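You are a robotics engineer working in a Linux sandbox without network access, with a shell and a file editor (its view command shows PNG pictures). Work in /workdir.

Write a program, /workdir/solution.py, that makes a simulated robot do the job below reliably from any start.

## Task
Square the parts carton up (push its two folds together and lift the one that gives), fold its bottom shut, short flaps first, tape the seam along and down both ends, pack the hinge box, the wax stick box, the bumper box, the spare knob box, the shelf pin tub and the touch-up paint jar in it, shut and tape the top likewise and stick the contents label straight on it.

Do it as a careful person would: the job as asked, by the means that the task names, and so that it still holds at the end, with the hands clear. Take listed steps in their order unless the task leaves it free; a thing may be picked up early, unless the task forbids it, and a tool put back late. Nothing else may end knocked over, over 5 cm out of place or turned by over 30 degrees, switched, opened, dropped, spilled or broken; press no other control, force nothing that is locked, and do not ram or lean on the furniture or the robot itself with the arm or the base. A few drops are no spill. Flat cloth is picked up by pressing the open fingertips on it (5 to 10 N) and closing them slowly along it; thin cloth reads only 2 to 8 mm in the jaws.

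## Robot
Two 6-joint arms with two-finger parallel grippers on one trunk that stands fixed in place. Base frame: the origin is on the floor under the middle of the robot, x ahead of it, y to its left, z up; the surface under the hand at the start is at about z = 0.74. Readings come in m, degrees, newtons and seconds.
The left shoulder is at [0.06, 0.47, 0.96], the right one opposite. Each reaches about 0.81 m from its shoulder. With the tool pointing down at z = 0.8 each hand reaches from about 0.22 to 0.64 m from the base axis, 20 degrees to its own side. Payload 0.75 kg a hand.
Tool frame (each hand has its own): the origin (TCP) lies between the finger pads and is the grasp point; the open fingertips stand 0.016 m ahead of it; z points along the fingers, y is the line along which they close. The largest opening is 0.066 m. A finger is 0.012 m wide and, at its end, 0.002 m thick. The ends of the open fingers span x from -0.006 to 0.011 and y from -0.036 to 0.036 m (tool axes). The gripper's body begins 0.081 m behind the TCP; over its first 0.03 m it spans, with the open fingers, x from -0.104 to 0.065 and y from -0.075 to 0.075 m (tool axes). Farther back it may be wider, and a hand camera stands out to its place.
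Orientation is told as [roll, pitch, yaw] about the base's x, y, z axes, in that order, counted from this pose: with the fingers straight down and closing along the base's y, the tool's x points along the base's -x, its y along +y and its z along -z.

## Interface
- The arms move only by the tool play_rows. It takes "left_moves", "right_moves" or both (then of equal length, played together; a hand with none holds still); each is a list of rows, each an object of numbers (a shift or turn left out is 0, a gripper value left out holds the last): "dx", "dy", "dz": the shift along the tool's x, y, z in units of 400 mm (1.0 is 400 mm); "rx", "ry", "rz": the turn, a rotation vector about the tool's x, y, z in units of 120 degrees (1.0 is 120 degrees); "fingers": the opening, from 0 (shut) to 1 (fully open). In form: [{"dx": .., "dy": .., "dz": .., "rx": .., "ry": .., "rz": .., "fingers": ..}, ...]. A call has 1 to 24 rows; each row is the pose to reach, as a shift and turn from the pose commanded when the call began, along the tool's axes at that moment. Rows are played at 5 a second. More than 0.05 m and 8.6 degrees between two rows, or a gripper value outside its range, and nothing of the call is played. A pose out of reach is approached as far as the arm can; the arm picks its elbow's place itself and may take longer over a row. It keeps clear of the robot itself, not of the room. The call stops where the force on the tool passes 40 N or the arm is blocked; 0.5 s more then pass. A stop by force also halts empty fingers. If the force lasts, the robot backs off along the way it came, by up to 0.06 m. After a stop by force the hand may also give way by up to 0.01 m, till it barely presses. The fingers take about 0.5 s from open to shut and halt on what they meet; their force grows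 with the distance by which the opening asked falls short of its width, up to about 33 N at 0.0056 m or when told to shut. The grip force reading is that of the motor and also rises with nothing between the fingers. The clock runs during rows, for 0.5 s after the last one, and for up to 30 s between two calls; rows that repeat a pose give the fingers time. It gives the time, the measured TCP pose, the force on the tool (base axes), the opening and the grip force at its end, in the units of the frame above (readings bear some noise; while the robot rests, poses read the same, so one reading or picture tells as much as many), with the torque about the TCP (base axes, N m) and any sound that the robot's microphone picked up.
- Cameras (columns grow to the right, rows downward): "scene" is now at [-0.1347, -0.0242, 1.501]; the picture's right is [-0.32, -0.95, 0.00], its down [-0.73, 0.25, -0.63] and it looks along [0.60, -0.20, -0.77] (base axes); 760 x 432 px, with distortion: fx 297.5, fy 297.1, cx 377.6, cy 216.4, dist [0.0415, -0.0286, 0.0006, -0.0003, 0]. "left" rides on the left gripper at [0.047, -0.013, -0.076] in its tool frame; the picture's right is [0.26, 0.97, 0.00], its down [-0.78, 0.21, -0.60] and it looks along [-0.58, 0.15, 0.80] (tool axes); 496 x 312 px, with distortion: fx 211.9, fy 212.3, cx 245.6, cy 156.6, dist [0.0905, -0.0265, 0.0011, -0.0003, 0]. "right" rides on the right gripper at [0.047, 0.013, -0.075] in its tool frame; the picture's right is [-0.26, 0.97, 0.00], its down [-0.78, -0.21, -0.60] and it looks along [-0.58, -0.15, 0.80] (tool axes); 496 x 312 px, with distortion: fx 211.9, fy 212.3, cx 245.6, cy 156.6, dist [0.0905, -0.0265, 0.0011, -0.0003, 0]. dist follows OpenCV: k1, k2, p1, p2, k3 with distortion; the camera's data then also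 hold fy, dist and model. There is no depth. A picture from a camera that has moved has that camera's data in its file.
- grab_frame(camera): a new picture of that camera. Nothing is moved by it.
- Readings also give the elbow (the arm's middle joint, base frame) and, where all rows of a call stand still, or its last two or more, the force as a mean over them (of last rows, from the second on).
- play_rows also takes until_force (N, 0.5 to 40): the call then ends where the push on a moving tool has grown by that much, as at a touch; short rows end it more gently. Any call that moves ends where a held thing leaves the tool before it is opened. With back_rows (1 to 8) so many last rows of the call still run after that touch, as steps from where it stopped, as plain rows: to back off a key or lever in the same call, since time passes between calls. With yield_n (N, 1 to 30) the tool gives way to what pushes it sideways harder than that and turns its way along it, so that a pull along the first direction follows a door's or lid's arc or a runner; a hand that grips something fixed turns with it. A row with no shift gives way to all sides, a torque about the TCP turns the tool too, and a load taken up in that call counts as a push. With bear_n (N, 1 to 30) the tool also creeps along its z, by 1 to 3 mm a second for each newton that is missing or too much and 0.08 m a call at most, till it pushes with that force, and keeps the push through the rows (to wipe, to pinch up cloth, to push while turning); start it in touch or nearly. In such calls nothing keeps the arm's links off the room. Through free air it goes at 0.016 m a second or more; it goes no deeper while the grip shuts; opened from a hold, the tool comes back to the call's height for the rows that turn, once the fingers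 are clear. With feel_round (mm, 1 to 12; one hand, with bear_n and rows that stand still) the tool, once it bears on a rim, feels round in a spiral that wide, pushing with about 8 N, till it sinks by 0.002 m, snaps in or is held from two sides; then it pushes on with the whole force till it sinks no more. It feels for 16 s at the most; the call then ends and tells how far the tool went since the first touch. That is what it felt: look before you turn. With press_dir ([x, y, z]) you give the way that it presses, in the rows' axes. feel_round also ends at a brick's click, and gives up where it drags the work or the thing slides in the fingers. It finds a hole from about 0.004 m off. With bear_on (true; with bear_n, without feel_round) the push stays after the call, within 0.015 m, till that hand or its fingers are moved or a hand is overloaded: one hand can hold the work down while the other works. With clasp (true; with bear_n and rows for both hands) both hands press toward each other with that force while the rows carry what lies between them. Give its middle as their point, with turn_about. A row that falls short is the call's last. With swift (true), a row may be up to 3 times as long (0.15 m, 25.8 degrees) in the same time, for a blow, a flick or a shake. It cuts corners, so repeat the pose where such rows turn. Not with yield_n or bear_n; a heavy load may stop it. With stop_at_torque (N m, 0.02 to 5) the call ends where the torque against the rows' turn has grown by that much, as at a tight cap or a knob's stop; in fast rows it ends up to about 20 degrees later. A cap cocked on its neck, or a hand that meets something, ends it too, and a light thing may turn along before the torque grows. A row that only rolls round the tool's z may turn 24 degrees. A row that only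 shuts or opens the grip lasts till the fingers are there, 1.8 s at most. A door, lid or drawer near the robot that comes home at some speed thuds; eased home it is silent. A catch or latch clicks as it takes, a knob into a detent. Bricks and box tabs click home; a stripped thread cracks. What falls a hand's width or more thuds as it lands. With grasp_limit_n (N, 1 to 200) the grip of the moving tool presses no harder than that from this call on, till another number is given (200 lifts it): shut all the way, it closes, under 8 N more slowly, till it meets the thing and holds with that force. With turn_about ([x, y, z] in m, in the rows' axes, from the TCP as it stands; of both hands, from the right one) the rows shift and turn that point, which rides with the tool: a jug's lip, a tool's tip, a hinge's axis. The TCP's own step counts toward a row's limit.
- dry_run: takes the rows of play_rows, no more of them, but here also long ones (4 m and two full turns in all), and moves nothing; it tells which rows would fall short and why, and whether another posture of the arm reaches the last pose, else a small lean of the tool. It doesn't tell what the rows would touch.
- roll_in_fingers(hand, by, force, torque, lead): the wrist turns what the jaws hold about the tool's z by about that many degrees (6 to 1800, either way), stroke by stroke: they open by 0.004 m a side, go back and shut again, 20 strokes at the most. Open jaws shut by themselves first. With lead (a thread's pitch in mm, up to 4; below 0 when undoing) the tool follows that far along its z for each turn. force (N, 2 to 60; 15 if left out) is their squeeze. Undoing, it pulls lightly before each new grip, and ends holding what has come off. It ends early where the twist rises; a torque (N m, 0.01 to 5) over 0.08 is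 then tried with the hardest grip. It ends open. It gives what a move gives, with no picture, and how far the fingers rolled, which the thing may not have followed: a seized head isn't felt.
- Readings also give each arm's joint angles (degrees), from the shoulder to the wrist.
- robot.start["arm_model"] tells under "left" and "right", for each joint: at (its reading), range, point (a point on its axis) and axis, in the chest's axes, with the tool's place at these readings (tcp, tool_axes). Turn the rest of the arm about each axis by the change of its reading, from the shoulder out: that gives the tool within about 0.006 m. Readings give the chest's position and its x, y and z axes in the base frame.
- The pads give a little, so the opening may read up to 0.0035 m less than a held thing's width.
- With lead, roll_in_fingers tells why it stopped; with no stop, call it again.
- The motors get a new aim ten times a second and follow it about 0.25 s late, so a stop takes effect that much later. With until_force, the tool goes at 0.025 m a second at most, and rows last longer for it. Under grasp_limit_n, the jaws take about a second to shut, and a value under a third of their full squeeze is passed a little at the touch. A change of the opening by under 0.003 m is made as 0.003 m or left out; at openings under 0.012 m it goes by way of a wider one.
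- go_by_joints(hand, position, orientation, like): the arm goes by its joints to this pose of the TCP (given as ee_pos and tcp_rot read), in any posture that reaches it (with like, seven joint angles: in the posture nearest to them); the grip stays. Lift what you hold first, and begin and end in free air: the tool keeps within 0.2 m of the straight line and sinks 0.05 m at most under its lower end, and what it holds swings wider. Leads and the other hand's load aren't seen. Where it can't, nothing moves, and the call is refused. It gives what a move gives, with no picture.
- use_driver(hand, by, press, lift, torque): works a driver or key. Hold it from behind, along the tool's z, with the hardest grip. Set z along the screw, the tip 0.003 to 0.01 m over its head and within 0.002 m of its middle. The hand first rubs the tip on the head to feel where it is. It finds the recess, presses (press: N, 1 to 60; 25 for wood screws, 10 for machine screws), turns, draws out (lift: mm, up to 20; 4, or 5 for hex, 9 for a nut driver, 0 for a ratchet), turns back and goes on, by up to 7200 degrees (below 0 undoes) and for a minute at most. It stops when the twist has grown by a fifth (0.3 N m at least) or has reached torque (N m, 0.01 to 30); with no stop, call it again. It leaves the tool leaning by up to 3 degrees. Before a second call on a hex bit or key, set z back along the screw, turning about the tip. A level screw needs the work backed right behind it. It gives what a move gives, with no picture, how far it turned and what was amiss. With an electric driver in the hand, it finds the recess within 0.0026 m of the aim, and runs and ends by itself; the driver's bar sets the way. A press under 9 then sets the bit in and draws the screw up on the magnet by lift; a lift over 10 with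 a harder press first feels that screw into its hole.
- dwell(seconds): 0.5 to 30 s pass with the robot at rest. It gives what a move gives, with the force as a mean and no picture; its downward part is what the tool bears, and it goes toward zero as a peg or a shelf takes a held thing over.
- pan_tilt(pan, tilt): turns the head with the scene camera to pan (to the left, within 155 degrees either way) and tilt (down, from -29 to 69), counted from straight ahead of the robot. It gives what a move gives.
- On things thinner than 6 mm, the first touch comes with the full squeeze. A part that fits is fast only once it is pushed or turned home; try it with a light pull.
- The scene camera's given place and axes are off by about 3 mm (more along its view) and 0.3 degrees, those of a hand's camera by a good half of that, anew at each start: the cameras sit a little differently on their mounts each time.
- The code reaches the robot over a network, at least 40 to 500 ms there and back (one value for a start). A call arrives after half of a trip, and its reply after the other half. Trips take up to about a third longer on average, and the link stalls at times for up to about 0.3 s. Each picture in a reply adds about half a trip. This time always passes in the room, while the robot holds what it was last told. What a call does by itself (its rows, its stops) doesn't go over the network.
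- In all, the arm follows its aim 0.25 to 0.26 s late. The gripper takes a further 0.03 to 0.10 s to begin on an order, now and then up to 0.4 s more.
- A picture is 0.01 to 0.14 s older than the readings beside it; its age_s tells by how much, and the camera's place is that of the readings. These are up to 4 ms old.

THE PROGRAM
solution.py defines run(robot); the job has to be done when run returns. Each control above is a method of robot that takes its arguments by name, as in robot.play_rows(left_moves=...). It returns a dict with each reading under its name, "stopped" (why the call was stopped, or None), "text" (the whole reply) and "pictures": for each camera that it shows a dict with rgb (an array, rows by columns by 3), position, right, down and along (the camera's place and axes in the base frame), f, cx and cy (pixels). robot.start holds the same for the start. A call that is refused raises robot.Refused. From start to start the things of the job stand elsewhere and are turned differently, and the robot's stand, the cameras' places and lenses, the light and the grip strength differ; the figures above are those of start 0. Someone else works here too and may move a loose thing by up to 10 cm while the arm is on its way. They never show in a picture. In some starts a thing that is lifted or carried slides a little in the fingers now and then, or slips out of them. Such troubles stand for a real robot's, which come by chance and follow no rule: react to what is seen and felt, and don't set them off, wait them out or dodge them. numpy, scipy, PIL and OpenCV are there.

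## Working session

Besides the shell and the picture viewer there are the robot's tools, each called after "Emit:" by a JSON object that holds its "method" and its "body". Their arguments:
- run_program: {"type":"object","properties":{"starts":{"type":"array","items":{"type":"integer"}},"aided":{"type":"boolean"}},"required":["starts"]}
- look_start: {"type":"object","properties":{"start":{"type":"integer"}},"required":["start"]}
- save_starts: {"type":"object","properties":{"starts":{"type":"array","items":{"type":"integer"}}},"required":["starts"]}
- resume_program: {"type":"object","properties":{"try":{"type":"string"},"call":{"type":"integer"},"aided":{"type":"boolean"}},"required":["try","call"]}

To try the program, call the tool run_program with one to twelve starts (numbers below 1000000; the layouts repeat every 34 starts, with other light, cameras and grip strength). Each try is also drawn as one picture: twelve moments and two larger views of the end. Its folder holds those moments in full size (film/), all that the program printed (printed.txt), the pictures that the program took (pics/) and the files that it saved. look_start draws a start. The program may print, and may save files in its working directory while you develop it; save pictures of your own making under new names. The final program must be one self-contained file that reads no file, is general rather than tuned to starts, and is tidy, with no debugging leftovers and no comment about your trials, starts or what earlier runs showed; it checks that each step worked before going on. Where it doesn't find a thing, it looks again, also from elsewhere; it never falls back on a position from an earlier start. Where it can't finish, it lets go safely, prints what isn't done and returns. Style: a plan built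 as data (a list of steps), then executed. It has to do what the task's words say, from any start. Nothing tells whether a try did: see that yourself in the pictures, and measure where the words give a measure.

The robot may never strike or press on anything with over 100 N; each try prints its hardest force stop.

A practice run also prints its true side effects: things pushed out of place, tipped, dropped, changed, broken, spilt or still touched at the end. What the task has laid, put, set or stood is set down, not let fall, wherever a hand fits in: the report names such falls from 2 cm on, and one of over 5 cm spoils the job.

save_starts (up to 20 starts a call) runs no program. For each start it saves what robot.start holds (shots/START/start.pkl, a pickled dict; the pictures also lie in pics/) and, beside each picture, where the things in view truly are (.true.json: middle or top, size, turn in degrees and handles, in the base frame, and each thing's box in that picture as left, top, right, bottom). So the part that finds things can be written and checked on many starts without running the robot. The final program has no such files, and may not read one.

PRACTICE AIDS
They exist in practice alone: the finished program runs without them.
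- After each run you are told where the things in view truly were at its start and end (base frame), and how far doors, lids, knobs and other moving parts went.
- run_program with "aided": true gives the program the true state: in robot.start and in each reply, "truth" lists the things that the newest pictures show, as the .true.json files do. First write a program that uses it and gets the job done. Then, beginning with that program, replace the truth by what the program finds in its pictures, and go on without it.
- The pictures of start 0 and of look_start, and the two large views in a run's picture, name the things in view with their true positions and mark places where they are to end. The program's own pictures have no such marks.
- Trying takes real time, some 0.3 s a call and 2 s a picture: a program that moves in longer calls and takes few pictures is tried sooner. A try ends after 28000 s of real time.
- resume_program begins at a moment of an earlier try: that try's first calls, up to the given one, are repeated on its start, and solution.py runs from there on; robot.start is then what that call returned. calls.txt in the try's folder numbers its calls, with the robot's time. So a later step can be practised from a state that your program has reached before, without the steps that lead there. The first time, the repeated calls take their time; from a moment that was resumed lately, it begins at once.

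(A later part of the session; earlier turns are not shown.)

Emit:
{"method": "run_program", "body": {"starts": [400,401,402,403,404,405,406,407,408,409,410,411]}}

```text
start 400: the program ran to its end; ended at 1773 s after 887 calls; force stops 1, the hardest at 40 N; side effects: none; picture: runs/111_start400/film.png
truly, at the start (base frame, m): parts carton middle [0.358, -0.29, 0.742], turned -73.0 degrees; hinge box middle [0.338, 0.092, 0.76], turned -132.0 degrees; parts carton inside top [0.316, -0.303, 0.829], turned -73.0 degrees; wax stick box middle [0.292, -0.063, 0.751], turned 122.0 degrees; bumper box middle [0.374, -0.018, 0.75], turned -66.0 degrees; spare knob box middle [0.55, 0.096, 0.76], turned 48.0 degrees; shelf pin tub middle [0.461, 0.009, 0.757], turned 174.0 degrees; touch-up paint jar middle [0.451, -0.103, 0.761], turned 8.0 degrees; contents label middle [0.601, -0.04, 0.815], turned -74.0 degrees; parts carton left wall middle [0.348, -0.257, 0.749], turned to 2.0 degrees (shut 90.0, open 0.0); parts carton left bottom flap middle [0.262, -0.283, 0.749], turned to 0.0 degrees (shut 90.0, open 0.0); parts carton front bottom flap middle [0.268, -0.318, 0.742], turned to 0.0 degrees (shut 90.0, open 0.0); parts carton left top flap middle [0.434, -0.23, 0.749], turned to 0.0 degrees (shut 90.0, open 0.0); parts carton front top flap middle [0.448, -0.263, 0.742], turned to 0.0 degrees (shut 90.0, open 0.0); parts carton back wall middle [0.408, -0.453, 0.752], turned to 178.0 degrees (shut 90.0, open 0.0); parts carton back bottom flap middle [0.318, -0.48, 0.752], turned to 0.0 degrees (shut 90.0, open 0.0)
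truly, at the end (base frame, m): parts carton middle [0.46, -0.174, 0.792], turned -66.0 degrees; contents label middle [0.422, -0.193, 0.845], turned -156.0 degrees; blue light lead middle [0.346, 0.405, 0.743]; blue plug middle [0.456, 0.453, 0.747], turned -90.0 degrees; blue plug middle [0.456, 0.357, 0.747], turned -90.0 degrees; red tape gun middle [0.436, -0.653, 0.769], turned 10.0 degrees; green plug middle [0.456, 0.268, 0.747], turned -90.0 degrees; green light lead middle [0.346, 0.22, 0.743]; green plug middle [0.456, 0.172, 0.747], turned -90.0 degrees
truly, parts that move: parts carton left wall turns from 90 (shut) to 0 (open) degrees: 2 at the start, 2 to 135 on the way, 89.7 at the end; parts carton left bottom flap turns from 90 (shut) to 0 (open) degrees: 0 at the start, 0 to 139 on the way, 89.7 at the end; parts carton front bottom flap turns from 90 (shut) to 0 (open) degrees: 0 at the start, 0 to 90.3 on the way, 90 at the end; parts carton left top flap turns from 90 (shut) to 0 (open) degrees: 0 at the start, 0 to 138.6 on the way, 90 at the end; parts carton front top flap turns from 90 (shut) to 0 (open) degrees: 0 at the start, -1.2 to 90.3 on the way, 90.3 at the end; parts carton back wall turns from 90 (shut) to 0 (open) degrees: 178 at the start, 45 to 178 on the way, 90.3 at the end; parts carton back bottom flap turns from 90 (shut) to 0 (open) degrees: 0 at the start, 0 to 90.3 on the way, 90 at the end; parts carton back top flap turns from 90 (shut) to 0 (open) degrees: 0 at the start, -0.3 to 90.3 on the way, 89.8 at the end
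Trouble: the hands do not bear on the carton's folds
The carton is packed, taped and labelled.

start 401: the program ran to its end; ended at 1934 s after 848 calls; force stops 0; side effects: none; picture: runs/111_start401/film.png
truly, at the start (base frame, m): hinge box middle [0.33, 0.043, 0.76], turned -85.0 degrees; parts carton inside top [0.475, -0.275, 0.828], turned -93.0 degrees; wax stick box middle [0.433, -0.079, 0.751], turned -156.0 degrees; bumper box middle [0.473, 0.076, 0.75], turned -55.0 degrees; spare knob box middle [0.561, 0.102, 0.76], turned 97.0 degrees; shelf pin tub middle [0.53, -0.052, 0.757], turned 33.0 degrees; touch-up paint jar middle [0.314, -0.038, 0.761], turned 8.0 degrees; contents label middle [0.618, -0.044, 0.815], turned -82.0 degrees; parts carton left bottom flap middle [0.432, -0.237, 0.749], turned to 0.0 degrees (shut 90.0, open 0.0); parts carton front bottom flap middle [0.426, -0.272, 0.742], turned to 0.0 degrees (shut 90.0, open 0.0); parts carton left wall middle [0.522, -0.242, 0.749], turned to 2.0 degrees (shut 90.0, open 0.0); parts carton back bottom flap middle [0.416, -0.441, 0.752], turned to 0.0 degrees (shut 90.0, open 0.0); parts carton right bottom flap middle [0.418, -0.477, 0.745], turned to -0.0 degrees (shut 90.0, open 0.0); parts carton back wall middle [0.51, -0.447, 0.752], turned to 178.0 degrees (shut 90.0, open 0.0); parts carton left top flap middle [0.611, -0.248, 0.749], turned to 0.0 degrees (shut 90.0, open 0.0); blue plug middle [0.506, 0.453, 0.747], turned -90.0 degrees
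truly, at the end (base frame, m): parts carton middle [0.48, -0.094, 0.792], turned -60.0 degrees; contents label middle [0.444, -0.114, 0.845], turned -151.0 degrees; blue light lead middle [0.396, 0.405, 0.743]; blue plug middle [0.506, 0.453, 0.747], turned -90.0 degrees; blue plug middle [0.506, 0.357, 0.747], turned -90.0 degrees; green light lead middle [0.396, 0.22, 0.743]; green plug middle [0.506, 0.268, 0.747], turned -90.0 degrees
truly, parts that move: parts carton left bottom flap turns from 90 (shut) to 0 (open) degrees: 0 at the start, 0 to 139.1 on the way, 89.7 at the end; parts carton front bottom flap turns from 90 (shut) to 0 (open) degrees: 0 at the start, 0 to 90.3 on the way, 90 at the end; parts carton left wall turns from 90 (shut) to 0 (open) degrees: 2 at the start, 2 to 135 on the way, 89.8 at the end; parts carton back bottom flap turns from 90 (shut) to 0 (open) degrees: 0 at the start, 0 to 90.3 on the way, 90 at the end; parts carton right bottom flap turns from 90 (shut) to 0 (open) degrees: -0 at the start, -0 to 139.5 on the way, 89.7 at the end; parts carton back wall turns from 90 (shut) to 0 (open) degrees: 178 at the start, 45 to 178 on the way, 90.2 at the end; parts carton left top flap turns from 90 (shut) to 0 (open) degrees: 0 at the start, 0 to 139 on the way, 90 at the end; parts carton right wall turns from 90 (shut) to 0 (open) degrees: 2 at the start, 2 to 91.1 on the way, 89.8 at the end
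The carton is packed, taped and labelled.

start 402: the program ran to its end; ended at 1651 s after 882 calls; force stops 0; side effects: none; picture: runs/111_start402/film.png
truly, at the start (base frame, m): parts carton middle [0.457, -0.32, 0.742], turned -92.0 degrees; hinge box middle [0.314, 0.054, 0.76], turned -93.0 degrees; parts carton inside top [0.413, -0.318, 0.828], turned -92.0 degrees; wax stick box middle [0.311, -0.107, 0.751], turned -70.0 degrees; bumper box middle [0.408, -0.006, 0.75], turned 95.0 degrees; spare knob box middle [0.474, 0.013, 0.76], turned -89.0 degrees; shelf pin tub middle [0.477, -0.121, 0.757], turned 67.0 degrees; touch-up paint jar middle [0.38, 0.067, 0.761], turned 2.0 degrees; contents label middle [0.572, -0.046, 0.815], turned -95.0 degrees; green plug middle [0.456, 0.122, 0.747], turned -90.0 degrees; green light lead middle [0.346, 0.17, 0.743]; label feeder middle [0.598, -0.048, 0.777], turned -95.0 degrees; green plug middle [0.456, 0.218, 0.747], turned -90.0 degrees; parts carton left bottom flap middle [0.369, -0.281, 0.749], turned to 0.0 degrees (shut 90.0, open 0.0); parts carton front bottom flap middle [0.363, -0.316, 0.742], turned to 0.0 degrees (shut 90.0, open 0.0); parts carton left wall middle [0.459, -0.285, 0.749], turned to 2.0 degrees (shut 90.0, open 0.0)
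truly, at the end (base frame, m): parts carton middle [0.438, -0.121, 0.792], turned -71.0 degrees; contents label middle [0.399, -0.136, 0.845], turned -162.0 degrees; blue light lead middle [0.346, 0.355, 0.743]; blue plug middle [0.456, 0.403, 0.747], turned -90.0 degrees; blue plug middle [0.456, 0.307, 0.747], turned -90.0 degrees; red tape gun middle [0.417, -0.689, 0.769], turned 9.0 degrees; green plug middle [0.456, 0.218, 0.747], turned -90.0 degrees; green light lead middle [0.346, 0.17, 0.743]
truly, parts that move: parts carton left bottom flap turns from 90 (shut) to 0 (open) degrees: 0 at the start, 0 to 138.7 on the way, 89.7 at the end; parts carton front bottom flap turns from 90 (shut) to 0 (open) degrees: 0 at the start, 0 to 90.3 on the way, 90 at the end; parts carton left wall turns from 90 (shut) to 0 (open) degrees: 2 at the start, 2 to 135 on the way, 89.7 at the end; parts carton back bottom flap turns from 90 (shut) to 0 (open) degrees: 0 at the start, 0 to 90.3 on the way, 90 at the end; parts carton left top flap turns from 90 (shut) to 0 (open) degrees: 0 at the start, 0 to 138.7 on the way, 90 at the end; parts carton back wall turns from 90 (shut) to 0 (open) degrees: 178 at the start, 45 to 178 on the way, 90.3 at the end; parts carton back top flap turns from 90 (shut) to 0 (open) degrees: 0 at the start, 0 to 90.3 on the way, 89.7 at the end; parts carton right bottom flap turns from 90 (shut) to 0 (open) degrees: -0 at the start, -0 to 139.9 on the way, 89.7 at the end
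Trouble: the right hand finds no grip on the hinge box
The carton is packed, taped and labelled.

start 403: the program ran to its end; ended at 1576 s after 853 calls; force stops 0; side effects: none; picture: runs/111_start403/film.png
truly, at the start (base frame, m): parts carton middle [0.422, -0.206, 0.742], turned -85.0 degrees; hinge box middle [0.339, 0.066, 0.76], turned 59.0 degrees; parts carton inside top [0.377, -0.21, 0.828], turned -85.0 degrees; wax stick box middle [0.515, 0.031, 0.751], turned 165.0 degrees; bumper box middle [0.444, 0.112, 0.75], turned -176.0 degrees; spare knob box middle [0.358, -0.045, 0.76], turned 0.0 degrees; shelf pin tub middle [0.654, 0.091, 0.757], turned 50.0 degrees; touch-up paint jar middle [0.495, -0.045, 0.761], turned -90.0 degrees; contents label middle [0.614, -0.05, 0.815], turned -87.0 degrees; green light lead middle [0.396, 0.22, 0.743]; parts carton left bottom flap middle [0.329, -0.179, 0.749], turned to 0.0 degrees (shut 90.0, open 0.0); parts carton front bottom flap middle [0.328, -0.214, 0.742], turned to 0.0 degrees (shut 90.0, open 0.0); parts carton left wall middle [0.419, -0.171, 0.749], turned to 2.0 degrees (shut 90.0, open 0.0); green plug middle [0.506, 0.172, 0.747], turned -90.0 degrees; parts carton back bottom flap middle [0.342, -0.383, 0.752], turned to 0.0 degrees (shut 90.0, open 0.0); parts carton back wall middle [0.436, -0.376, 0.752], turned to 178.0 degrees (shut 90.0, open 0.0)
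truly, at the end (base frame, m): parts carton middle [0.457, -0.106, 0.792], turned -68.0 degrees; contents label middle [0.422, -0.124, 0.845], turned -158.0 degrees; blue light lead middle [0.396, 0.405, 0.743]; blue plug middle [0.506, 0.453, 0.747], turned -90.0 degrees; blue plug middle [0.506, 0.357, 0.747], turned -90.0 degrees; green light lead middle [0.396, 0.22, 0.743]; green plug middle [0.506, 0.268, 0.747], turned -90.0 degrees; red tape gun middle [0.482, -0.665, 0.769], turned 5.0 degrees
truly, parts that move: parts carton left bottom flap turns from 90 (shut) to 0 (open) degrees: 0 at the start, 0 to 139.2 on the way, 89.7 at the end; parts carton front bottom flap turns from 90 (shut) to 0 (open) degrees: 0 at the start, 0 to 90.3 on the way, 90 at the end; parts carton left wall turns from 90 (shut) to 0 (open) degrees: 2 at the start, 2 to 135 on the way, 89.7 at the end; parts carton back bottom flap turns from 90 (shut) to 0 (open) degrees: 0 at the start, 0 to 90.3 on the way, 90 at the end; parts carton back wall turns from 90 (shut) to 0 (open) degrees: 178 at the start, 45 to 178 on the way, 90.3 at the end; parts carton left top flap turns from 90 (shut) to 0 (open) degrees: 0 at the start, 0 to 138.9 on the way, 90 at the end; parts carton front top flap turns from 90 (shut) to 0 (open) degrees: 0 at the start, -1.1 to 90.3 on the way, 90.3 at the end; parts carton back top flap turns from 90 (shut) to 0 (open) degrees: 0 at the start, -0.4 to 90.3 on the way, 89.7 at the end
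Trouble: the left hand finds no grip on the shelf pin tub
Trouble: the left hand finds no grip on the shelf pin tub
The carton is packed, taped and labelled.

start 404: the program ran to its end; ended at 1644 s after 876 calls; force stops 0; side effects: none; picture: runs/111_start404/film.png
truly, at the start (base frame, m): parts carton middle [0.437, -0.301, 0.742], turned -88.0 degrees; hinge box middle [0.332, 0.053, 0.76], turned -143.0 degrees; parts carton inside top [0.393, -0.303, 0.828], turned -88.0 degrees; wax stick box middle [0.322, -0.113, 0.751], turned 60.0 degrees; bumper box middle [0.423, 0.034, 0.75], turned -105.0 degrees; spare knob box middle [0.421, -0.06, 0.76], turned -21.0 degrees; shelf pin tub middle [0.5, -0.02, 0.757], turned 39.0 degrees; touch-up paint jar middle [0.495, -0.095, 0.761], turned -90.0 degrees; contents label middle [0.59, -0.045, 0.815], turned -90.0 degrees; parts carton back bottom flap middle [0.349, -0.474, 0.752], turned to 0.0 degrees (shut 90.0, open 0.0); parts carton back wall middle [0.443, -0.471, 0.752], turned to 178.0 degrees (shut 90.0, open 0.0); parts carton front bottom flap middle [0.343, -0.305, 0.742], turned to 0.0 degrees (shut 90.0, open 0.0); parts carton left bottom flap middle [0.346, -0.269, 0.749], turned to 0.0 degrees (shut 90.0, open 0.0); parts carton left wall middle [0.436, -0.266, 0.749], turned to 2.0 degrees (shut 90.0, open 0.0); parts carton back top flap middle [0.537, -0.468, 0.752], turned to 0.0 degrees (shut 90.0, open 0.0); parts carton front top flap middle [0.531, -0.298, 0.742], turned to 0.0 degrees (shut 90.0, open 0.0)
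truly, at the end (base frame, m): parts carton middle [0.457, -0.116, 0.792], turned -66.0 degrees; contents label middle [0.422, -0.135, 0.845], turned -156.0 degrees; blue light lead middle [0.396, 0.355, 0.743]; blue plug middle [0.506, 0.403, 0.747], turned -90.0 degrees; blue plug middle [0.506, 0.307, 0.747], turned -90.0 degrees; red tape gun middle [0.488, -0.739, 0.769], turned 7.0 degrees; green light lead middle [0.396, 0.17, 0.743]; green plug middle [0.506, 0.218, 0.747], turned -90.0 degrees
truly, parts that move: parts carton back bottom flap turns from 90 (shut) to 0 (open) degrees: 0 at the start, 0 to 90.3 on the way, 90 at the end; parts carton back wall turns from 90 (shut) to 0 (open) degrees: 178 at the start, 45 to 178 on the way, 90.3 at the end; parts carton front bottom flap turns from 90 (shut) to 0 (open) degrees: 0 at the start, 0 to 90.3 on the way, 90 at the end; parts carton left bottom flap turns from 90 (shut) to 0 (open) degrees: 0 at the start, 0 to 139.2 on the way, 89.7 at the end; parts carton left wall turns from 90 (shut) to 0 (open) degrees: 2 at the start, 2 to 135 on the way, 89.7 at the end; parts carton back top flap turns from 90 (shut) to 0 (open) degrees: 0 at the start, -0.1 to 90.3 on the way, 89.7 at the end; parts carton front top flap turns from 90 (shut) to 0 (open) degrees: 0 at the start, -1.4 to 90.3 on the way, 90.3 at the end; parts carton left top flap turns from 90 (shut) to 0 (open) degrees: 0 at the start, 0 to 139 on the way, 90 at the end
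The carton is packed, taped and labelled.

start 405: the program ran to its end; ended at 1629 s after 816 calls; force stops 0; side effects: none; picture: runs/111_start405/film.png
truly, at the start (base frame, m): hinge box middle [0.339, 0.083, 0.76], turned -36.0 degrees; parts carton inside top [0.446, -0.168, 0.828], turned -87.0 degrees; wax stick box middle [0.384, -0.007, 0.751], turned 4.0 degrees; bumper box middle [0.428, 0.191, 0.75], turned -74.0 degrees; spare knob box middle [0.42, 0.055, 0.76], turned -89.0 degrees; shelf pin tub middle [0.479, 0.119, 0.757], turned 177.0 degrees; touch-up paint jar middle [0.503, 0.009, 0.761], turned 143.0 degrees; contents label middle [0.578, 0.144, 0.815], turned -105.0 degrees; parts carton back bottom flap middle [0.405, -0.34, 0.752], turned to 0.0 degrees (shut 90.0, open 0.0); parts carton back wall middle [0.499, -0.335, 0.752], turned to 178.0 degrees (shut 90.0, open 0.0); parts carton front bottom flap middle [0.396, -0.171, 0.742], turned to 0.0 degrees (shut 90.0, open 0.0); parts carton left bottom flap middle [0.398, -0.135, 0.749], turned to 0.0 degrees (shut 90.0, open 0.0); parts carton left wall middle [0.488, -0.131, 0.749], turned to 2.0 degrees (shut 90.0, open 0.0); parts carton back top flap middle [0.593, -0.33, 0.752], turned to 0.0 degrees (shut 90.0, open 0.0); parts carton front top flap middle [0.584, -0.161, 0.742], turned to 0.0 degrees (shut 90.0, open 0.0); parts carton left top flap middle [0.578, -0.126, 0.749], turned to 0.0 degrees (shut 90.0, open 0.0)
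truly, at the end (base frame, m): parts carton middle [0.468, -0.099, 0.792], turned -64.0 degrees; contents label middle [0.434, -0.119, 0.845], turned -154.0 degrees; blue light lead middle [0.396, 0.505, 0.743]; green light lead middle [0.396, 0.32, 0.743]; blue plug middle [0.506, 0.457, 0.747], turned -90.0 degrees; blue plug middle [0.506, 0.553, 0.747], turned -90.0 degrees; green plug middle [0.506, 0.368, 0.747], turned -90.0 degrees; green plug middle [0.506, 0.272, 0.747], turned -90.0 degrees; red tape gun middle [0.484, -0.559, 0.769], turned 21.0 degrees
truly, parts that move: parts carton back bottom flap turns from 90 (shut) to 0 (open) degrees: 0 at the start, 0 to 90.3 on the way, 90 at the end; parts carton back wall turns from 90 (shut) to 0 (open) degrees: 178 at the start, 45 to 178 on the way, 90.4 at the end; parts carton front bottom flap turns from 90 (shut) to 0 (open) degrees: 0 at the start, 0 to 90.3 on the way, 90 at the end; parts carton left bottom flap turns from 90 (shut) to 0 (open) degrees: 0 at the start, 0 to 139 on the way, 89.7 at the end; parts carton left wall turns from 90 (shut) to 0 (open) degrees: 2 at the start, 2 to 135 on the way, 89.6 at the end; parts carton back top flap turns from 90 (shut) to 0 (open) degrees: 0 at the start, 0 to 90.3 on the way, 89.7 at the end; parts carton front top flap turns from 90 (shut) to 0 (open) degrees: 0 at the start, -1.3 to 90.3 on the way, 90.3 at the end; parts carton left top flap turns from 90 (shut) to 0 (open) degrees: 0 at the start, 0 to 139 on the way, 90 at the end
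The carton is packed, taped and labelled.

start 406: the program ran to its end; ended at 2148 s after 931 calls; force stops 0; side effects: none; picture: runs/111_start406/film.png
truly, at the start (base frame, m): parts carton middle [0.483, -0.321, 0.742], turned -85.0 degrees; hinge box middle [0.333, 0.065, 0.76], turned -100.0 degrees; parts carton inside top [0.438, -0.325, 0.828], turned -85.0 degrees; wax stick box middle [0.32, -0.16, 0.751], turned -109.0 degrees; bumper box middle [0.532, 0.038, 0.75], turned -59.0 degrees; spare knob box middle [0.366, -0.047, 0.76], turned -111.0 degrees; shelf pin tub middle [0.508, -0.123, 0.757], turned -91.0 degrees; touch-up paint jar middle [0.423, -0.132, 0.761], turned 50.0 degrees; contents label middle [0.593, -0.096, 0.815], turned -97.0 degrees; green plug middle [0.456, 0.122, 0.747], turned -90.0 degrees; green light lead middle [0.346, 0.17, 0.743]; parts carton back bottom flap middle [0.405, -0.499, 0.752], turned to 0.0 degrees (shut 90.0, open 0.0); parts carton back wall middle [0.498, -0.49, 0.752], turned to 178.0 degrees (shut 90.0, open 0.0); parts carton front bottom flap middle [0.389, -0.33, 0.742], turned to 0.0 degrees (shut 90.0, open 0.0); green plug middle [0.456, 0.218, 0.747], turned -90.0 degrees; parts carton left bottom flap middle [0.39, -0.294, 0.749], turned to 0.0 degrees (shut 90.0, open 0.0)
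truly, at the end (base frame, m): parts carton middle [0.449, -0.149, 0.792], turned -71.0 degrees; contents label middle [0.411, -0.164, 0.845], turned -162.0 degrees; blue light lead middle [0.346, 0.355, 0.743]; blue plug middle [0.456, 0.403, 0.747], turned -90.0 degrees; blue plug middle [0.456, 0.307, 0.747], turned -90.0 degrees; red tape gun middle [0.426, -0.69, 0.769], turned 5.0 degrees; green plug middle [0.456, 0.218, 0.747], turned -90.0 degrees; green light lead middle [0.346, 0.17, 0.743]
truly, parts that move: parts carton back bottom flap turns from 90 (shut) to 0 (open) degrees: 0 at the start, 0 to 90.3 on the way, 90 at the end; parts carton back wall turns from 90 (shut) to 0 (open) degrees: 178 at the start, 45 to 178 on the way, 90.4 at the end; parts carton front bottom flap turns from 90 (shut) to 0 (open) degrees: 0 at the start, 0 to 90.3 on the way, 90 at the end; parts carton left bottom flap turns from 90 (shut) to 0 (open) degrees: 0 at the start, 0 to 139.1 on the way, 89.7 at the end; parts carton left top flap turns from 90 (shut) to 0 (open) degrees: 0 at the start, -0.2 to 138.8 on the way, 90 at the end; parts carton left wall turns from 90 (shut) to 0 (open) degrees: 2 at the start, 2 to 135 on the way, 89.6 at the end; parts carton right bottom flap turns from 90 (shut) to 0 (open) degrees: -0 at the start, -0 to 139.7 on the way, 89.7 at the end; parts carton back top flap turns from 90 (shut) to 0 (open) degrees: 0 at the start, 0 to 90.3 on the way, 89.6 at the end
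Trouble: something slipped out of the left hand
The carton is packed, taped and labelled.

start 407: the program ran to its end; ended at 1700 s after 874 calls; force stops 0; side effects: spares knob was dropped, not set down; spare knob box was let fall 16 cm into its place; picture: runs/111_start407/film.png
truly, at the start (base frame, m): parts carton middle [0.381, -0.318, 0.742], turned -80.0 degrees; hinge box middle [0.355, 0.038, 0.76], turned -95.0 degrees; parts carton inside top [0.337, -0.326, 0.828], turned -80.0 degrees; wax stick box middle [0.352, -0.092, 0.751], turned -91.0 degrees; bumper box middle [0.422, 0.002, 0.75], turned -91.0 degrees; spare knob box middle [0.423, -0.078, 0.76], turned 20.0 degrees; shelf pin tub middle [0.506, -0.024, 0.757], turned 84.0 degrees; touch-up paint jar middle [0.504, -0.101, 0.761], turned -49.0 degrees; contents label middle [0.607, -0.045, 0.815], turned -78.0 degrees; green light lead middle [0.396, 0.17, 0.743]; green plug middle [0.506, 0.122, 0.747], turned -90.0 degrees; green plug middle [0.506, 0.218, 0.747], turned -90.0 degrees; label feeder middle [0.633, -0.039, 0.777], turned -78.0 degrees; parts carton left bottom flap middle [0.286, -0.299, 0.749], turned to 0.0 degrees (shut 90.0, open 0.0); parts carton front bottom flap middle [0.289, -0.334, 0.742], turned to 0.0 degrees (shut 90.0, open 0.0); parts carton left wall middle [0.375, -0.284, 0.749], turned to 2.0 degrees (shut 90.0, open 0.0)
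truly, at the end (base frame, m): parts carton middle [0.478, -0.141, 0.792], turned -61.0 degrees; contents label middle [0.446, -0.162, 0.845], turned -151.0 degrees; blue light lead middle [0.396, 0.355, 0.743]; blue plug middle [0.506, 0.403, 0.747], turned -90.0 degrees; blue plug middle [0.506, 0.307, 0.747], turned -90.0 degrees; green light lead middle [0.396, 0.17, 0.743]; green plug middle [0.506, 0.218, 0.747], turned -90.0 degrees
truly, parts that move: parts carton left bottom flap turns from 90 (shut) to 0 (open) degrees: 0 at the start, 0 to 139.3 on the way, 89.7 at the end; parts carton front bottom flap turns from 90 (shut) to 0 (open) degrees: 0 at the start, 0 to 90.3 on the way, 90 at the end; parts carton left wall turns from 90 (shut) to 0 (open) degrees: 2 at the start, 2 to 135 on the way, 89.7 at the end; parts carton back bottom flap turns from 90 (shut) to 0 (open) degrees: 0 at the start, 0 to 90.3 on the way, 90 at the end; parts carton back wall turns from 90 (shut) to 0 (open) degrees: 178 at the start, 45 to 178 on the way, 90.3 at the end; parts carton left top flap turns from 90 (shut) to 0 (open) degrees: 0 at the start, 0 to 139 on the way, 90 at the end; parts carton front top flap turns from 90 (shut) to 0 (open) degrees: 0 at the start, -0.9 to 90.3 on the way, 90.3 at the end; parts carton back top flap turns from 90 (shut) to 0 (open) degrees: 0 at the start, -0.1 to 90.3 on the way, 89.7 at the end
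Trouble: something slipped out of the left hand
The carton is packed, taped and labelled.

start 408: the program ran to its end; ended at 1633 s after 857 calls; force stops 1, the hardest at 40 N; side effects: none; picture: runs/111_start408/film.png
truly, at the start (base frame, m): parts carton middle [0.47, -0.26, 0.742], turned -90.0 degrees; hinge box middle [0.308, 0.049, 0.76], turned 98.0 degrees; parts carton inside top [0.425, -0.26, 0.828], turned -90.0 degrees; wax stick box middle [0.345, -0.045, 0.751], turned -89.0 degrees; bumper box middle [0.424, 0.112, 0.75], turned 160.0 degrees; spare knob box middle [0.42, -0.045, 0.76], turned -89.0 degrees; shelf pin tub middle [0.502, 0.003, 0.757], turned 146.0 degrees; touch-up paint jar middle [0.414, 0.019, 0.761], turned -159.0 degrees; contents label middle [0.59, 0.005, 0.815], turned -90.0 degrees; parts carton back bottom flap middle [0.376, -0.43, 0.752], turned to 0.0 degrees (shut 90.0, open 0.0); parts carton back wall middle [0.47, -0.43, 0.752], turned to 178.0 degrees (shut 90.0, open 0.0); parts carton front bottom flap middle [0.376, -0.26, 0.742], turned to 0.0 degrees (shut 90.0, open 0.0); parts carton left bottom flap middle [0.38, -0.225, 0.749], turned to 0.0 degrees (shut 90.0, open 0.0); parts carton back top flap middle [0.564, -0.43, 0.752], turned to 0.0 degrees (shut 90.0, open 0.0); parts carton left wall middle [0.47, -0.225, 0.749], turned to 2.0 degrees (shut 90.0, open 0.0); parts carton front top flap middle [0.564, -0.26, 0.742], turned to 0.0 degrees (shut 90.0, open 0.0)
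truly, at the end (base frame, m): parts carton middle [0.481, -0.083, 0.792], turned -64.0 degrees; contents label middle [0.442, -0.103, 0.845], turned -154.0 degrees; blue light lead middle [0.396, 0.405, 0.743]; blue plug middle [0.506, 0.453, 0.747], turned -90.0 degrees; blue plug middle [0.506, 0.357, 0.747], turned -90.0 degrees; green light lead middle [0.396, 0.22, 0.743]; red tape gun middle [0.486, -0.687, 0.769], turned 7.0 degrees; green plug middle [0.506, 0.268, 0.747], turned -90.0 degrees
truly, parts that move: parts carton back bottom flap turns from 90 (shut) to 0 (open) degrees: 0 at the start, 0 to 90.3 on the way, 90 at the end; parts carton back wall turns from 90 (shut) to 0 (open) degrees: 178 at the start, 45 to 178 on the way, 90.3 at the end; parts carton front bottom flap turns from 90 (shut) to 0 (open) degrees: 0 at the start, 0 to 90.3 on the way, 90 at the end; parts carton left bottom flap turns from 90 (shut) to 0 (open) degrees: 0 at the start, 0 to 138.9 on the way, 89.7 at the end; parts carton back top flap turns from 90 (shut) to 0 (open) degrees: 0 at the start, 0 to 90.3 on the way, 89.8 at the end; parts carton left wall turns from 90 (shut) to 0 (open) degrees: 2 at the start, 2 to 135 on the way, 89.7 at the end; parts carton front top flap turns from 90 (shut) to 0 (open) degrees: 0 at the start, -1.4 to 90.3 on the way, 90.3 at the end; parts carton left top flap turns from 90 (shut) to 0 (open) degrees: 0 at the start, 0 to 139.2 on the way, 90 at the end
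Trouble: the hands do not bear on the carton's folds
The carton is packed, taped and labelled.

start 409: the program ran to its end; ended at 2115 s after 953 calls; force stops 0; side effects: none; picture: runs/111_start409/film.png
truly, at the start (base frame, m): hinge box middle [0.331, 0.101, 0.76], turned -93.0 degrees; parts carton inside top [0.427, -0.329, 0.828], turned -62.0 degrees; wax stick box middle [0.362, -0.093, 0.751], turned -116.0 degrees; bumper box middle [0.477, 0.041, 0.75], turned -142.0 degrees; spare knob box middle [0.464, -0.087, 0.76], turned 4.0 degrees; shelf pin tub middle [0.549, -0.093, 0.757], turned -83.0 degrees; touch-up paint jar middle [0.561, -0.023, 0.761], turned -80.0 degrees; contents label middle [0.592, 0.083, 0.815], turned -89.0 degrees; parts carton left bottom flap middle [0.37, -0.32, 0.749], turned to 0.0 degrees (shut 90.0, open 0.0); parts carton front bottom flap middle [0.383, -0.353, 0.742], turned to 0.0 degrees (shut 90.0, open 0.0); parts carton left wall middle [0.449, -0.277, 0.749], turned to 2.0 degrees (shut 90.0, open 0.0); parts carton back bottom flap middle [0.463, -0.503, 0.752], turned to 0.0 degrees (shut 90.0, open 0.0); parts carton left top flap middle [0.529, -0.235, 0.749], turned to 0.0 degrees (shut 90.0, open 0.0); parts carton front top flap middle [0.549, -0.264, 0.742], turned to 0.0 degrees (shut 90.0, open 0.0); parts carton back wall middle [0.546, -0.458, 0.752], turned to 178.0 degrees (shut 90.0, open 0.0); blue plug middle [0.506, 0.453, 0.747], turned -90.0 degrees
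truly, at the end (base frame, m): parts carton middle [0.468, -0.087, 0.792], turned -64.0 degrees; contents label middle [0.435, -0.108, 0.845], turned -154.0 degrees; blue light lead middle [0.396, 0.405, 0.743]; blue plug middle [0.506, 0.453, 0.747], turned -90.0 degrees; blue plug middle [0.506, 0.357, 0.747], turned -90.0 degrees; green light lead middle [0.396, 0.22, 0.743]; red tape gun middle [0.475, -0.705, 0.769], turned 5.0 degrees; green plug middle [0.506, 0.268, 0.747], turned -90.0 degrees
truly, parts that move: parts carton left bottom flap turns from 90 (shut) to 0 (open) degrees: 0 at the start, 0 to 139.2 on the way, 89.7 at the end; parts carton front bottom flap turns from 90 (shut) to 0 (open) degrees: 0 at the start, 0 to 90.3 on the way, 90 at the end; parts carton left wall turns from 90 (shut) to 0 (open) degrees: 2 at the start, 2 to 135 on the way, 89.8 at the end; parts carton back bottom flap turns from 90 (shut) to 0 (open) degrees: 0 at the start, 0 to 90.3 on the way, 90 at the end; parts carton left top flap turns from 90 (shut) to 0 (open) degrees: 0 at the start, 0 to 139.5 on the way, 90 at the end; parts carton front top flap turns from 90 (shut) to 0 (open) degrees: 0 at the start, -0.7 to 90.3 on the way, 90.3 at the end; parts carton back wall turns from 90 (shut) to 0 (open) degrees: 178 at the start, 45 to 178 on the way, 90.2 at the end; parts carton right bottom flap turns from 90 (shut) to 0 (open) degrees: -0 at the start, -0 to 139.7 on the way, 89.7 at the end
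Trouble: the hinge box is not where it was
The carton is packed, taped and labelled.

start 410: the program ran to its end; ended at 1862 s after 889 calls; force stops 1, the hardest at 40 N; side effects: none; picture: runs/111_start410/film.png
truly, at the start (base frame, m): parts carton middle [0.39, -0.347, 0.742], turned -68.0 degrees; hinge box middle [0.29, 0.003, 0.76], turned 63.0 degrees; parts carton inside top [0.349, -0.364, 0.828], turned -68.0 degrees; wax stick box middle [0.263, -0.143, 0.751], turned -90.0 degrees; bumper box middle [0.389, 0.055, 0.75], turned -90.0 degrees; spare knob box middle [0.538, -0.135, 0.76], turned -159.0 degrees; shelf pin tub middle [0.356, -0.123, 0.757], turned -175.0 degrees; touch-up paint jar middle [0.435, -0.099, 0.761], turned 123.0 degrees; contents label middle [0.551, 0.021, 0.815], turned -109.0 degrees; parts carton left bottom flap middle [0.293, -0.349, 0.749], turned to 0.0 degrees (shut 90.0, open 0.0); parts carton front bottom flap middle [0.303, -0.383, 0.742], turned to 0.0 degrees (shut 90.0, open 0.0); parts carton left wall middle [0.377, -0.315, 0.749], turned to 2.0 degrees (shut 90.0, open 0.0); parts carton back bottom flap middle [0.367, -0.54, 0.752], turned to 0.0 degrees (shut 90.0, open 0.0); parts carton left top flap middle [0.46, -0.281, 0.749], turned to 0.0 degrees (shut 90.0, open 0.0); parts carton front top flap middle [0.477, -0.312, 0.742], turned to 0.0 degrees (shut 90.0, open 0.0); parts carton back wall middle [0.454, -0.504, 0.752], turned to 178.0 degrees (shut 90.0, open 0.0)
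truly, at the end (base frame, m): parts carton middle [0.48, -0.101, 0.792], turned -65.0 degrees; contents label middle [0.443, -0.121, 0.845], turned -156.0 degrees; blue light lead middle [0.346, 0.355, 0.743]; blue plug middle [0.456, 0.403, 0.747], turned -90.0 degrees; blue plug middle [0.456, 0.307, 0.747], turned -90.0 degrees; green plug middle [0.456, 0.218, 0.747], turned -90.0 degrees; green light lead middle [0.346, 0.17, 0.743]; red tape gun middle [0.498, -0.723, 0.769], turned 14.0 degrees
truly, parts that move: parts carton left bottom flap turns from 90 (shut) to 0 (open) degrees: 0 at the start, 0 to 139 on the way, 89.7 at the end; parts carton front bottom flap turns from 90 (shut) to 0 (open) degrees: 0 at the start, 0 to 90.3 on the way, 90 at the end; parts carton left wall turns from 90 (shut) to 0 (open) degrees: 2 at the start, 2 to 135 on the way, 89.8 at the end; parts carton back bottom flap turns from 90 (shut) to 0 (open) degrees: 0 at the start, 0 to 90.3 on the way, 90 at the end; parts carton left top flap turns from 90 (shut) to 0 (open) degrees: 0 at the start, 0 to 139 on the way, 90 at the end; parts carton front top flap turns from 90 (shut) to 0 (open) degrees: 0 at the start, -0.9 to 90.3 on the way, 90.3 at the end; parts carton back wall turns from 90 (shut) to 0 (open) degrees: 178 at the start, 45 to 178 on the way, 90.2 at the end; parts carton back top flap turns from 90 (shut) to 0 (open) degrees: 0 at the start, 0 to 90.3 on the way, 89.7 at the end
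The carton is packed, taped and labelled.

start 411: the program ran to its end; ended at 1680 s after 855 calls; force stops 0; side effects: none; picture: runs/111_start411/film.png
truly, at the start (base frame, m): parts carton middle [0.449, -0.255, 0.742], turned -81.0 degrees; hinge box middle [0.359, 0.121, 0.76], turned 151.0 degrees; parts carton inside top [0.405, -0.262, 0.828], turned -81.0 degrees; wax stick box middle [0.354, -0.054, 0.751], turned -24.0 degrees; bumper box middle [0.462, 0.157, 0.75], turned 173.0 degrees; spare knob box middle [0.498, 0.023, 0.76], turned 178.0 degrees; shelf pin tub middle [0.567, 0.223, 0.757], turned -2.0 degrees; touch-up paint jar middle [0.418, 0.033, 0.761], turned 138.0 degrees; contents label middle [0.576, 0.072, 0.815], turned -94.0 degrees; parts carton back wall middle [0.475, -0.422, 0.752], turned to 178.0 degrees (shut 90.0, open 0.0); parts carton back bottom flap middle [0.382, -0.437, 0.752], turned to 0.0 degrees (shut 90.0, open 0.0); parts carton back top flap middle [0.568, -0.408, 0.752], turned to 0.0 degrees (shut 90.0, open 0.0); parts carton front bottom flap middle [0.356, -0.269, 0.742], turned to 0.0 degrees (shut 90.0, open 0.0); parts carton left wall middle [0.443, -0.22, 0.749], turned to 2.0 degrees (shut 90.0, open 0.0); parts carton left bottom flap middle [0.354, -0.234, 0.749], turned to 0.0 degrees (shut 90.0, open 0.0); parts carton front top flap middle [0.541, -0.24, 0.742], turned to 0.0 degrees (shut 90.0, open 0.0)
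truly, at the end (base frame, m): parts carton middle [0.471, -0.099, 0.792], turned -64.0 degrees; contents label middle [0.434, -0.122, 0.845], turned -154.0 degrees; blue light lead middle [0.396, 0.455, 0.743]; blue plug middle [0.506, 0.503, 0.747], turned -90.0 degrees; blue plug middle [0.506, 0.407, 0.747], turned -90.0 degrees; green light lead middle [0.396, 0.27, 0.743]; green plug middle [0.506, 0.318, 0.747], turned -90.0 degrees; green plug middle [0.506, 0.222, 0.747], turned -90.0 degrees
truly, parts that move: parts carton back wall turns from 90 (shut) to 0 (open) degrees: 178 at the start, 45 to 178 on the way, 90.3 at the end; parts carton back bottom flap turns from 90 (shut) to 0 (open) degrees: 0 at the start, 0 to 90.3 on the way, 90 at the end; parts carton back top flap turns from 90 (shut) to 0 (open) degrees: 0 at the start, -0.1 to 90.3 on the way, 89.7 at the end; parts carton front bottom flap turns from 90 (shut) to 0 (open) degrees: 0 at the start, 0 to 90.3 on the way, 90 at the end; parts carton left wall turns from 90 (shut) to 0 (open) degrees: 2 at the start, 2 to 135 on the way, 89.7 at the end; parts carton left bottom flap turns from 90 (shut) to 0 (open) degrees: 0 at the start, 0 to 139.1 on the way, 89.7 at the end; parts carton front top flap turns from 90 (shut) to 0 (open) degrees: 0 at the start, -0.1 to 90.3 on the way, 90.3 at the end; parts carton left top flap turns from 90 (shut) to 0 (open) degrees: 0 at the start, 0 to 139 on the way, 90 at the end
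The carton is packed, taped and labelled.
```

```bash
cd /workdir && ls runs/111_start407 runs/111_start407/pics | head -40; ls runs/111_start407/pics | wc -l; grep -n -i -E "left the|slip|thud|stopped" runs/111_start407/calls.txt | cut -c1-300 | head; head -5 runs/111_start407/calls.txt | cut -c1-300
```

```text
runs/111_start407:
calls.txt
film
film.png
pics
printed.txt
solution.py

runs/111_start407/pics:
000_left.json
000_left.png
000_right.json
000_right.png
000_scene.json
000_scene.png
005_scene.json
005_scene.png
008_scene.json
008_scene.png
011_scene.json
011_scene.png
015_left.json
015_left.png
019_left.json
019_left.png
022_left.json
022_left.png
027_left.json
027_left.png
032_left.json
032_left.png
036_left.json
036_left.png
040_left.json
040_left.png
047_right.json
047_right.png
050_right.json
050_right.png
054_right.json
336
1 5.1 s play_rows
2 6.5 s pan_tilt
3 7.7 s dwell
4 7.8 s grab_frame
5 10.1 s pan_tilt
```

View /workdir/runs/111_start407/film.png

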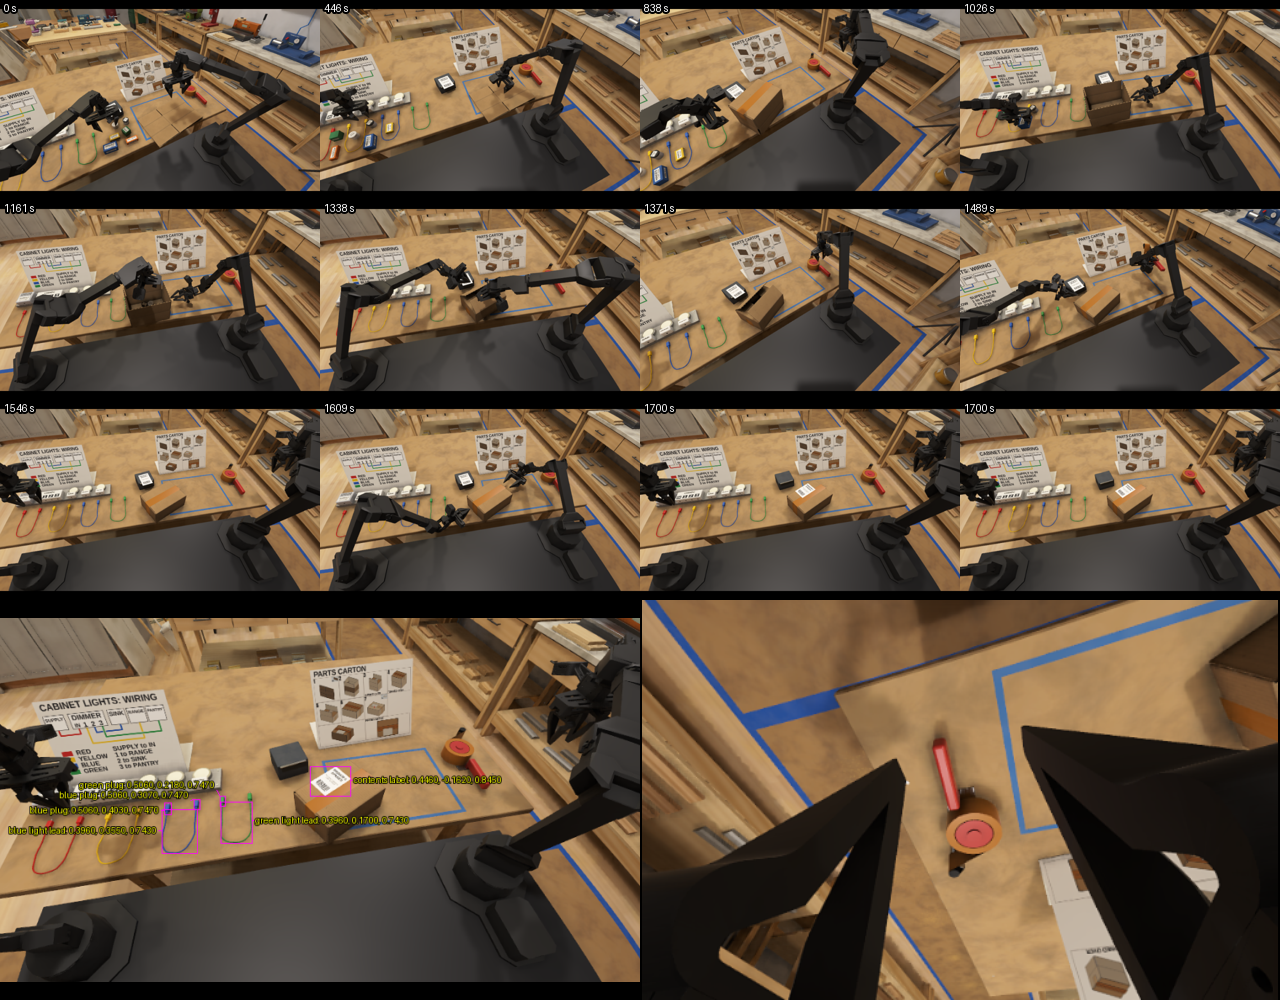

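```bash
cd /workdir && awk '$2>950 && $2<1270' runs/111_start407/calls.txt | awk '{printf "%s:%s:%s  ", $1,$2,substr($4,1,4)} END{print ""}'; ls runs/111_start407/pics/*.png | sed 's/.*\///' | tr '\n' ' '
```

```text
492:950.9:grab  493:955.7:play  494:958.3:play  495:959.6:go_b  496:960.6:go_b  497:962.2:play  498:963.5:play  499:963.7:grab  500:965.7:play  501:967.0:play  502:968.6:play  503:968.8:grab  504:970.5:play  505:972.4:play  506:972.6:grab  507:974.3:play  508:977.1:play  509:978.1:go_b  510:980.6:play  511:982.8:play  512:983.0:grab  513:984.7:play  514:986.0:play  515:990.1:play  516:991.4:play  517:993.0:play  518:995.5:play  519:996.8:play  520:998.4:play  521:1000.1:play  522:1002.6:play  523:1008.2:play  524:1009.0:play  525:1010.2:dwel  526:1010.4:grab  527:1011.3:grab  528:1015.9:play  529:1017.2:play  530:1017.4:grab  531:1019.5:play  532:1020.9:play  533:1022.6:play  534:1022.8:grab  535:1024.6:play  536:1026.2:play  537:1026.4:grab  538:1029.9:play  539:1033.2:play  540:1033.4:grab  541:1034.8:play  542:1036.2:play  543:1040.1:play  544:1041.3:play  545:1042.6:play  546:1044.3:play  547:1045.6:play  548:1046.8:play  549:1049.0:play  550:1050.3:play  551:1051.8:play  552:1053.4:play  553:1055.7:play  554:1061.3:play  555:1062.5:dwel  556:1062.7:grab  557:1063.6:grab  558:1066.8:play  559:1070.0:play  560:1070.1:grab  561:1071.9:play  562:1073.1:play  563:1074.8:play  564:1075.0:grab  565:1076.8:play  566:1078.5:play  567:1078.7:grab  568:1082.4:play  569:1084.5:play  570:1084.6:grab  571:1086.1:play  572:1087.4:play  573:1091.2:play  574:1092.9:play  575:1095.0:play  576:1096.7:play  577:1098.3:play  578:1100.6:play  579:1105.8:play  580:1106.9:dwel  581:1107.1:grab  582:1108.6:grab  583:1114.5:play  584:1117.4:play  585:1118.7:play  586:1120.0:play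  587:1120.2:grab  588:1121.9:play  589:1123.6:play  590:1123.7:grab  591:1125.5:play  592:1127.2:play  593:1127.3:grab  594:1131.0:play  595:1134.5:play  596:1134.7:grab  597:1136.2:play  598:1137.5:play  599:1138.7:play  600:1142.6:play  601:1144.3:play  602:1146.8:play  603:1148.1:play  604:1149.8:play  605:1151.4:play  606:1153.9:play  607:1159.0:play  608:1160.2:dwel  609:1160.4:grab  610:1161.0:grab  611:1167.0:play  612:1169.9:play  613:1171.2:play  614:1171.3:grab  615:1173.5:play  616:1174.7:play  617:1176.4:play  618:1176.6:grab  619:1178.3:play  620:1180.0:play  621:1180.2:grab  622:1183.9:play  623:1187.4:play  624:1187.6:grab  625:1189.0:play  626:1190.3:play  627:1193.8:play  628:1195.2:play  629:1196.5:play  630:1197.8:play  631:1199.1:play  632:1200.5:play  633:1202.6:play  634:1203.9:play  635:1205.6:play  636:1207.4:play  637:1209.7:play  638:1215.2:play  639:1216.4:dwel  640:1216.7:grab  641:1217.3:grab  642:1224.5:grab  643:1226.2:play  644:1229.5:play  645:1231.4:play  646:1232.8:go_b  647:1236.1:play  648:1237.6:play  649:1239.9:play  650:1240.1:grab  651:1241.7:play  652:1242.9:play  653:1244.2:play  654:1246.6:play  655:1248.2:play  656:1251.8:play  657:1253.3:play  658:1254.9:play  659:1258.2:play  660:1258.4:grab  661:1258.8:grab  662:1260.5:play  663:1263.6:play  664:1265.1:play  665:1266.8:play  666:1268.9:play  
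000_left.png 000_right.png 000_scene.png 005_scene.png 008_scene.png 011_scene.png 015_left.png 019_left.png 022_left.png 027_left.png 032_left.png 036_left.png 040_left.png 047_right.png 050_right.png 054_right.png 058_right.png 063_right.png 067_right.png 071_right.png 078_scene.png 081_scene.png 084_scene.png 088_scene.png 091_scene.png 095_left.png 099_left.png 114_scene.png 120_left.png 123_left.png 135_scene.png 139_left.png 145_left.png 158_scene.png 163_left.png 168_left.png 174_scene.png 178_left.png 183_left.png 196_scene.png 202_left.png 208_left.png 223_scene.png 229_scene.png 232_scene.png 236_right.png 243_right.png 257_left.png 265_left.png 273_scene.png 276_scene.png 277_scene.png 279_scene.png 282_scene.png 283_scene.png 288_scene.png 302_scene.png 305_scene.png 306_scene.png 315_scene.png 324_scene.png 326_scene.png 327_scene.png 328_scene.png 337_scene.png 350_scene.png 351_scene.png 357_scene.png 368_scene.png 369_scene.png 370_scene.png 377_scene.png 382_scene.png 384_right.png 395_scene.png 397_scene.png 400_scene.png 401_right.png 404_scene.png 424_right.png 425_scene.png 447_right.png 448_scene.png 459_scene.png 465_right.png 468_left.png 472_scene.png 475_scene.png 476_scene.png 485_scene.png 497_scene.png 498_scene.png 506_left.png 509_left.png 512_scene.png 515_scene.png 531_left.png 532_scene.png 539_left.png 543_left.png 546_scene.png 553_scene.png 567_left.png 568_scene.png 571_left.png 575_left.png 578_scene.png 581_scene.png 597_left.png 598_scene.png 601_left.png 605_left.png 608_scene.png 611_scene.png 622_left.png 623_scene.png 628_left.png 631_left.png 634_scene.png 637_scene.png 650_left.png 651_scene.png 655_left.png 659_left.png 662_scene.png 665_scene.png 681_left.png 682_scene.png 683_scene.png 691_scene.png 701_scene.png 702_scene.png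 712_scene.png 721_scene.png 722_scene.png 731_scene.png 740_scene.png 741_scene.png 742_scene.png 750_scene.png 755_scene.png 757_right.png 768_scene.png 770_scene.png 773_scene.png 774_right.png 777_scene.png 794_right.png 795_scene.png 815_right.png 816_scene.png 826_scene.png 832_right.png 835_left.png 839_scene.png 843_scene.png 846_scene.png 847_scene.png 855_scene.png 865_scene.png 866_scene.png 869_scene.png 872_scene.png 881_scene.png 885_scene.png 886_scene.png 913_scene.png 914_scene.png 
```

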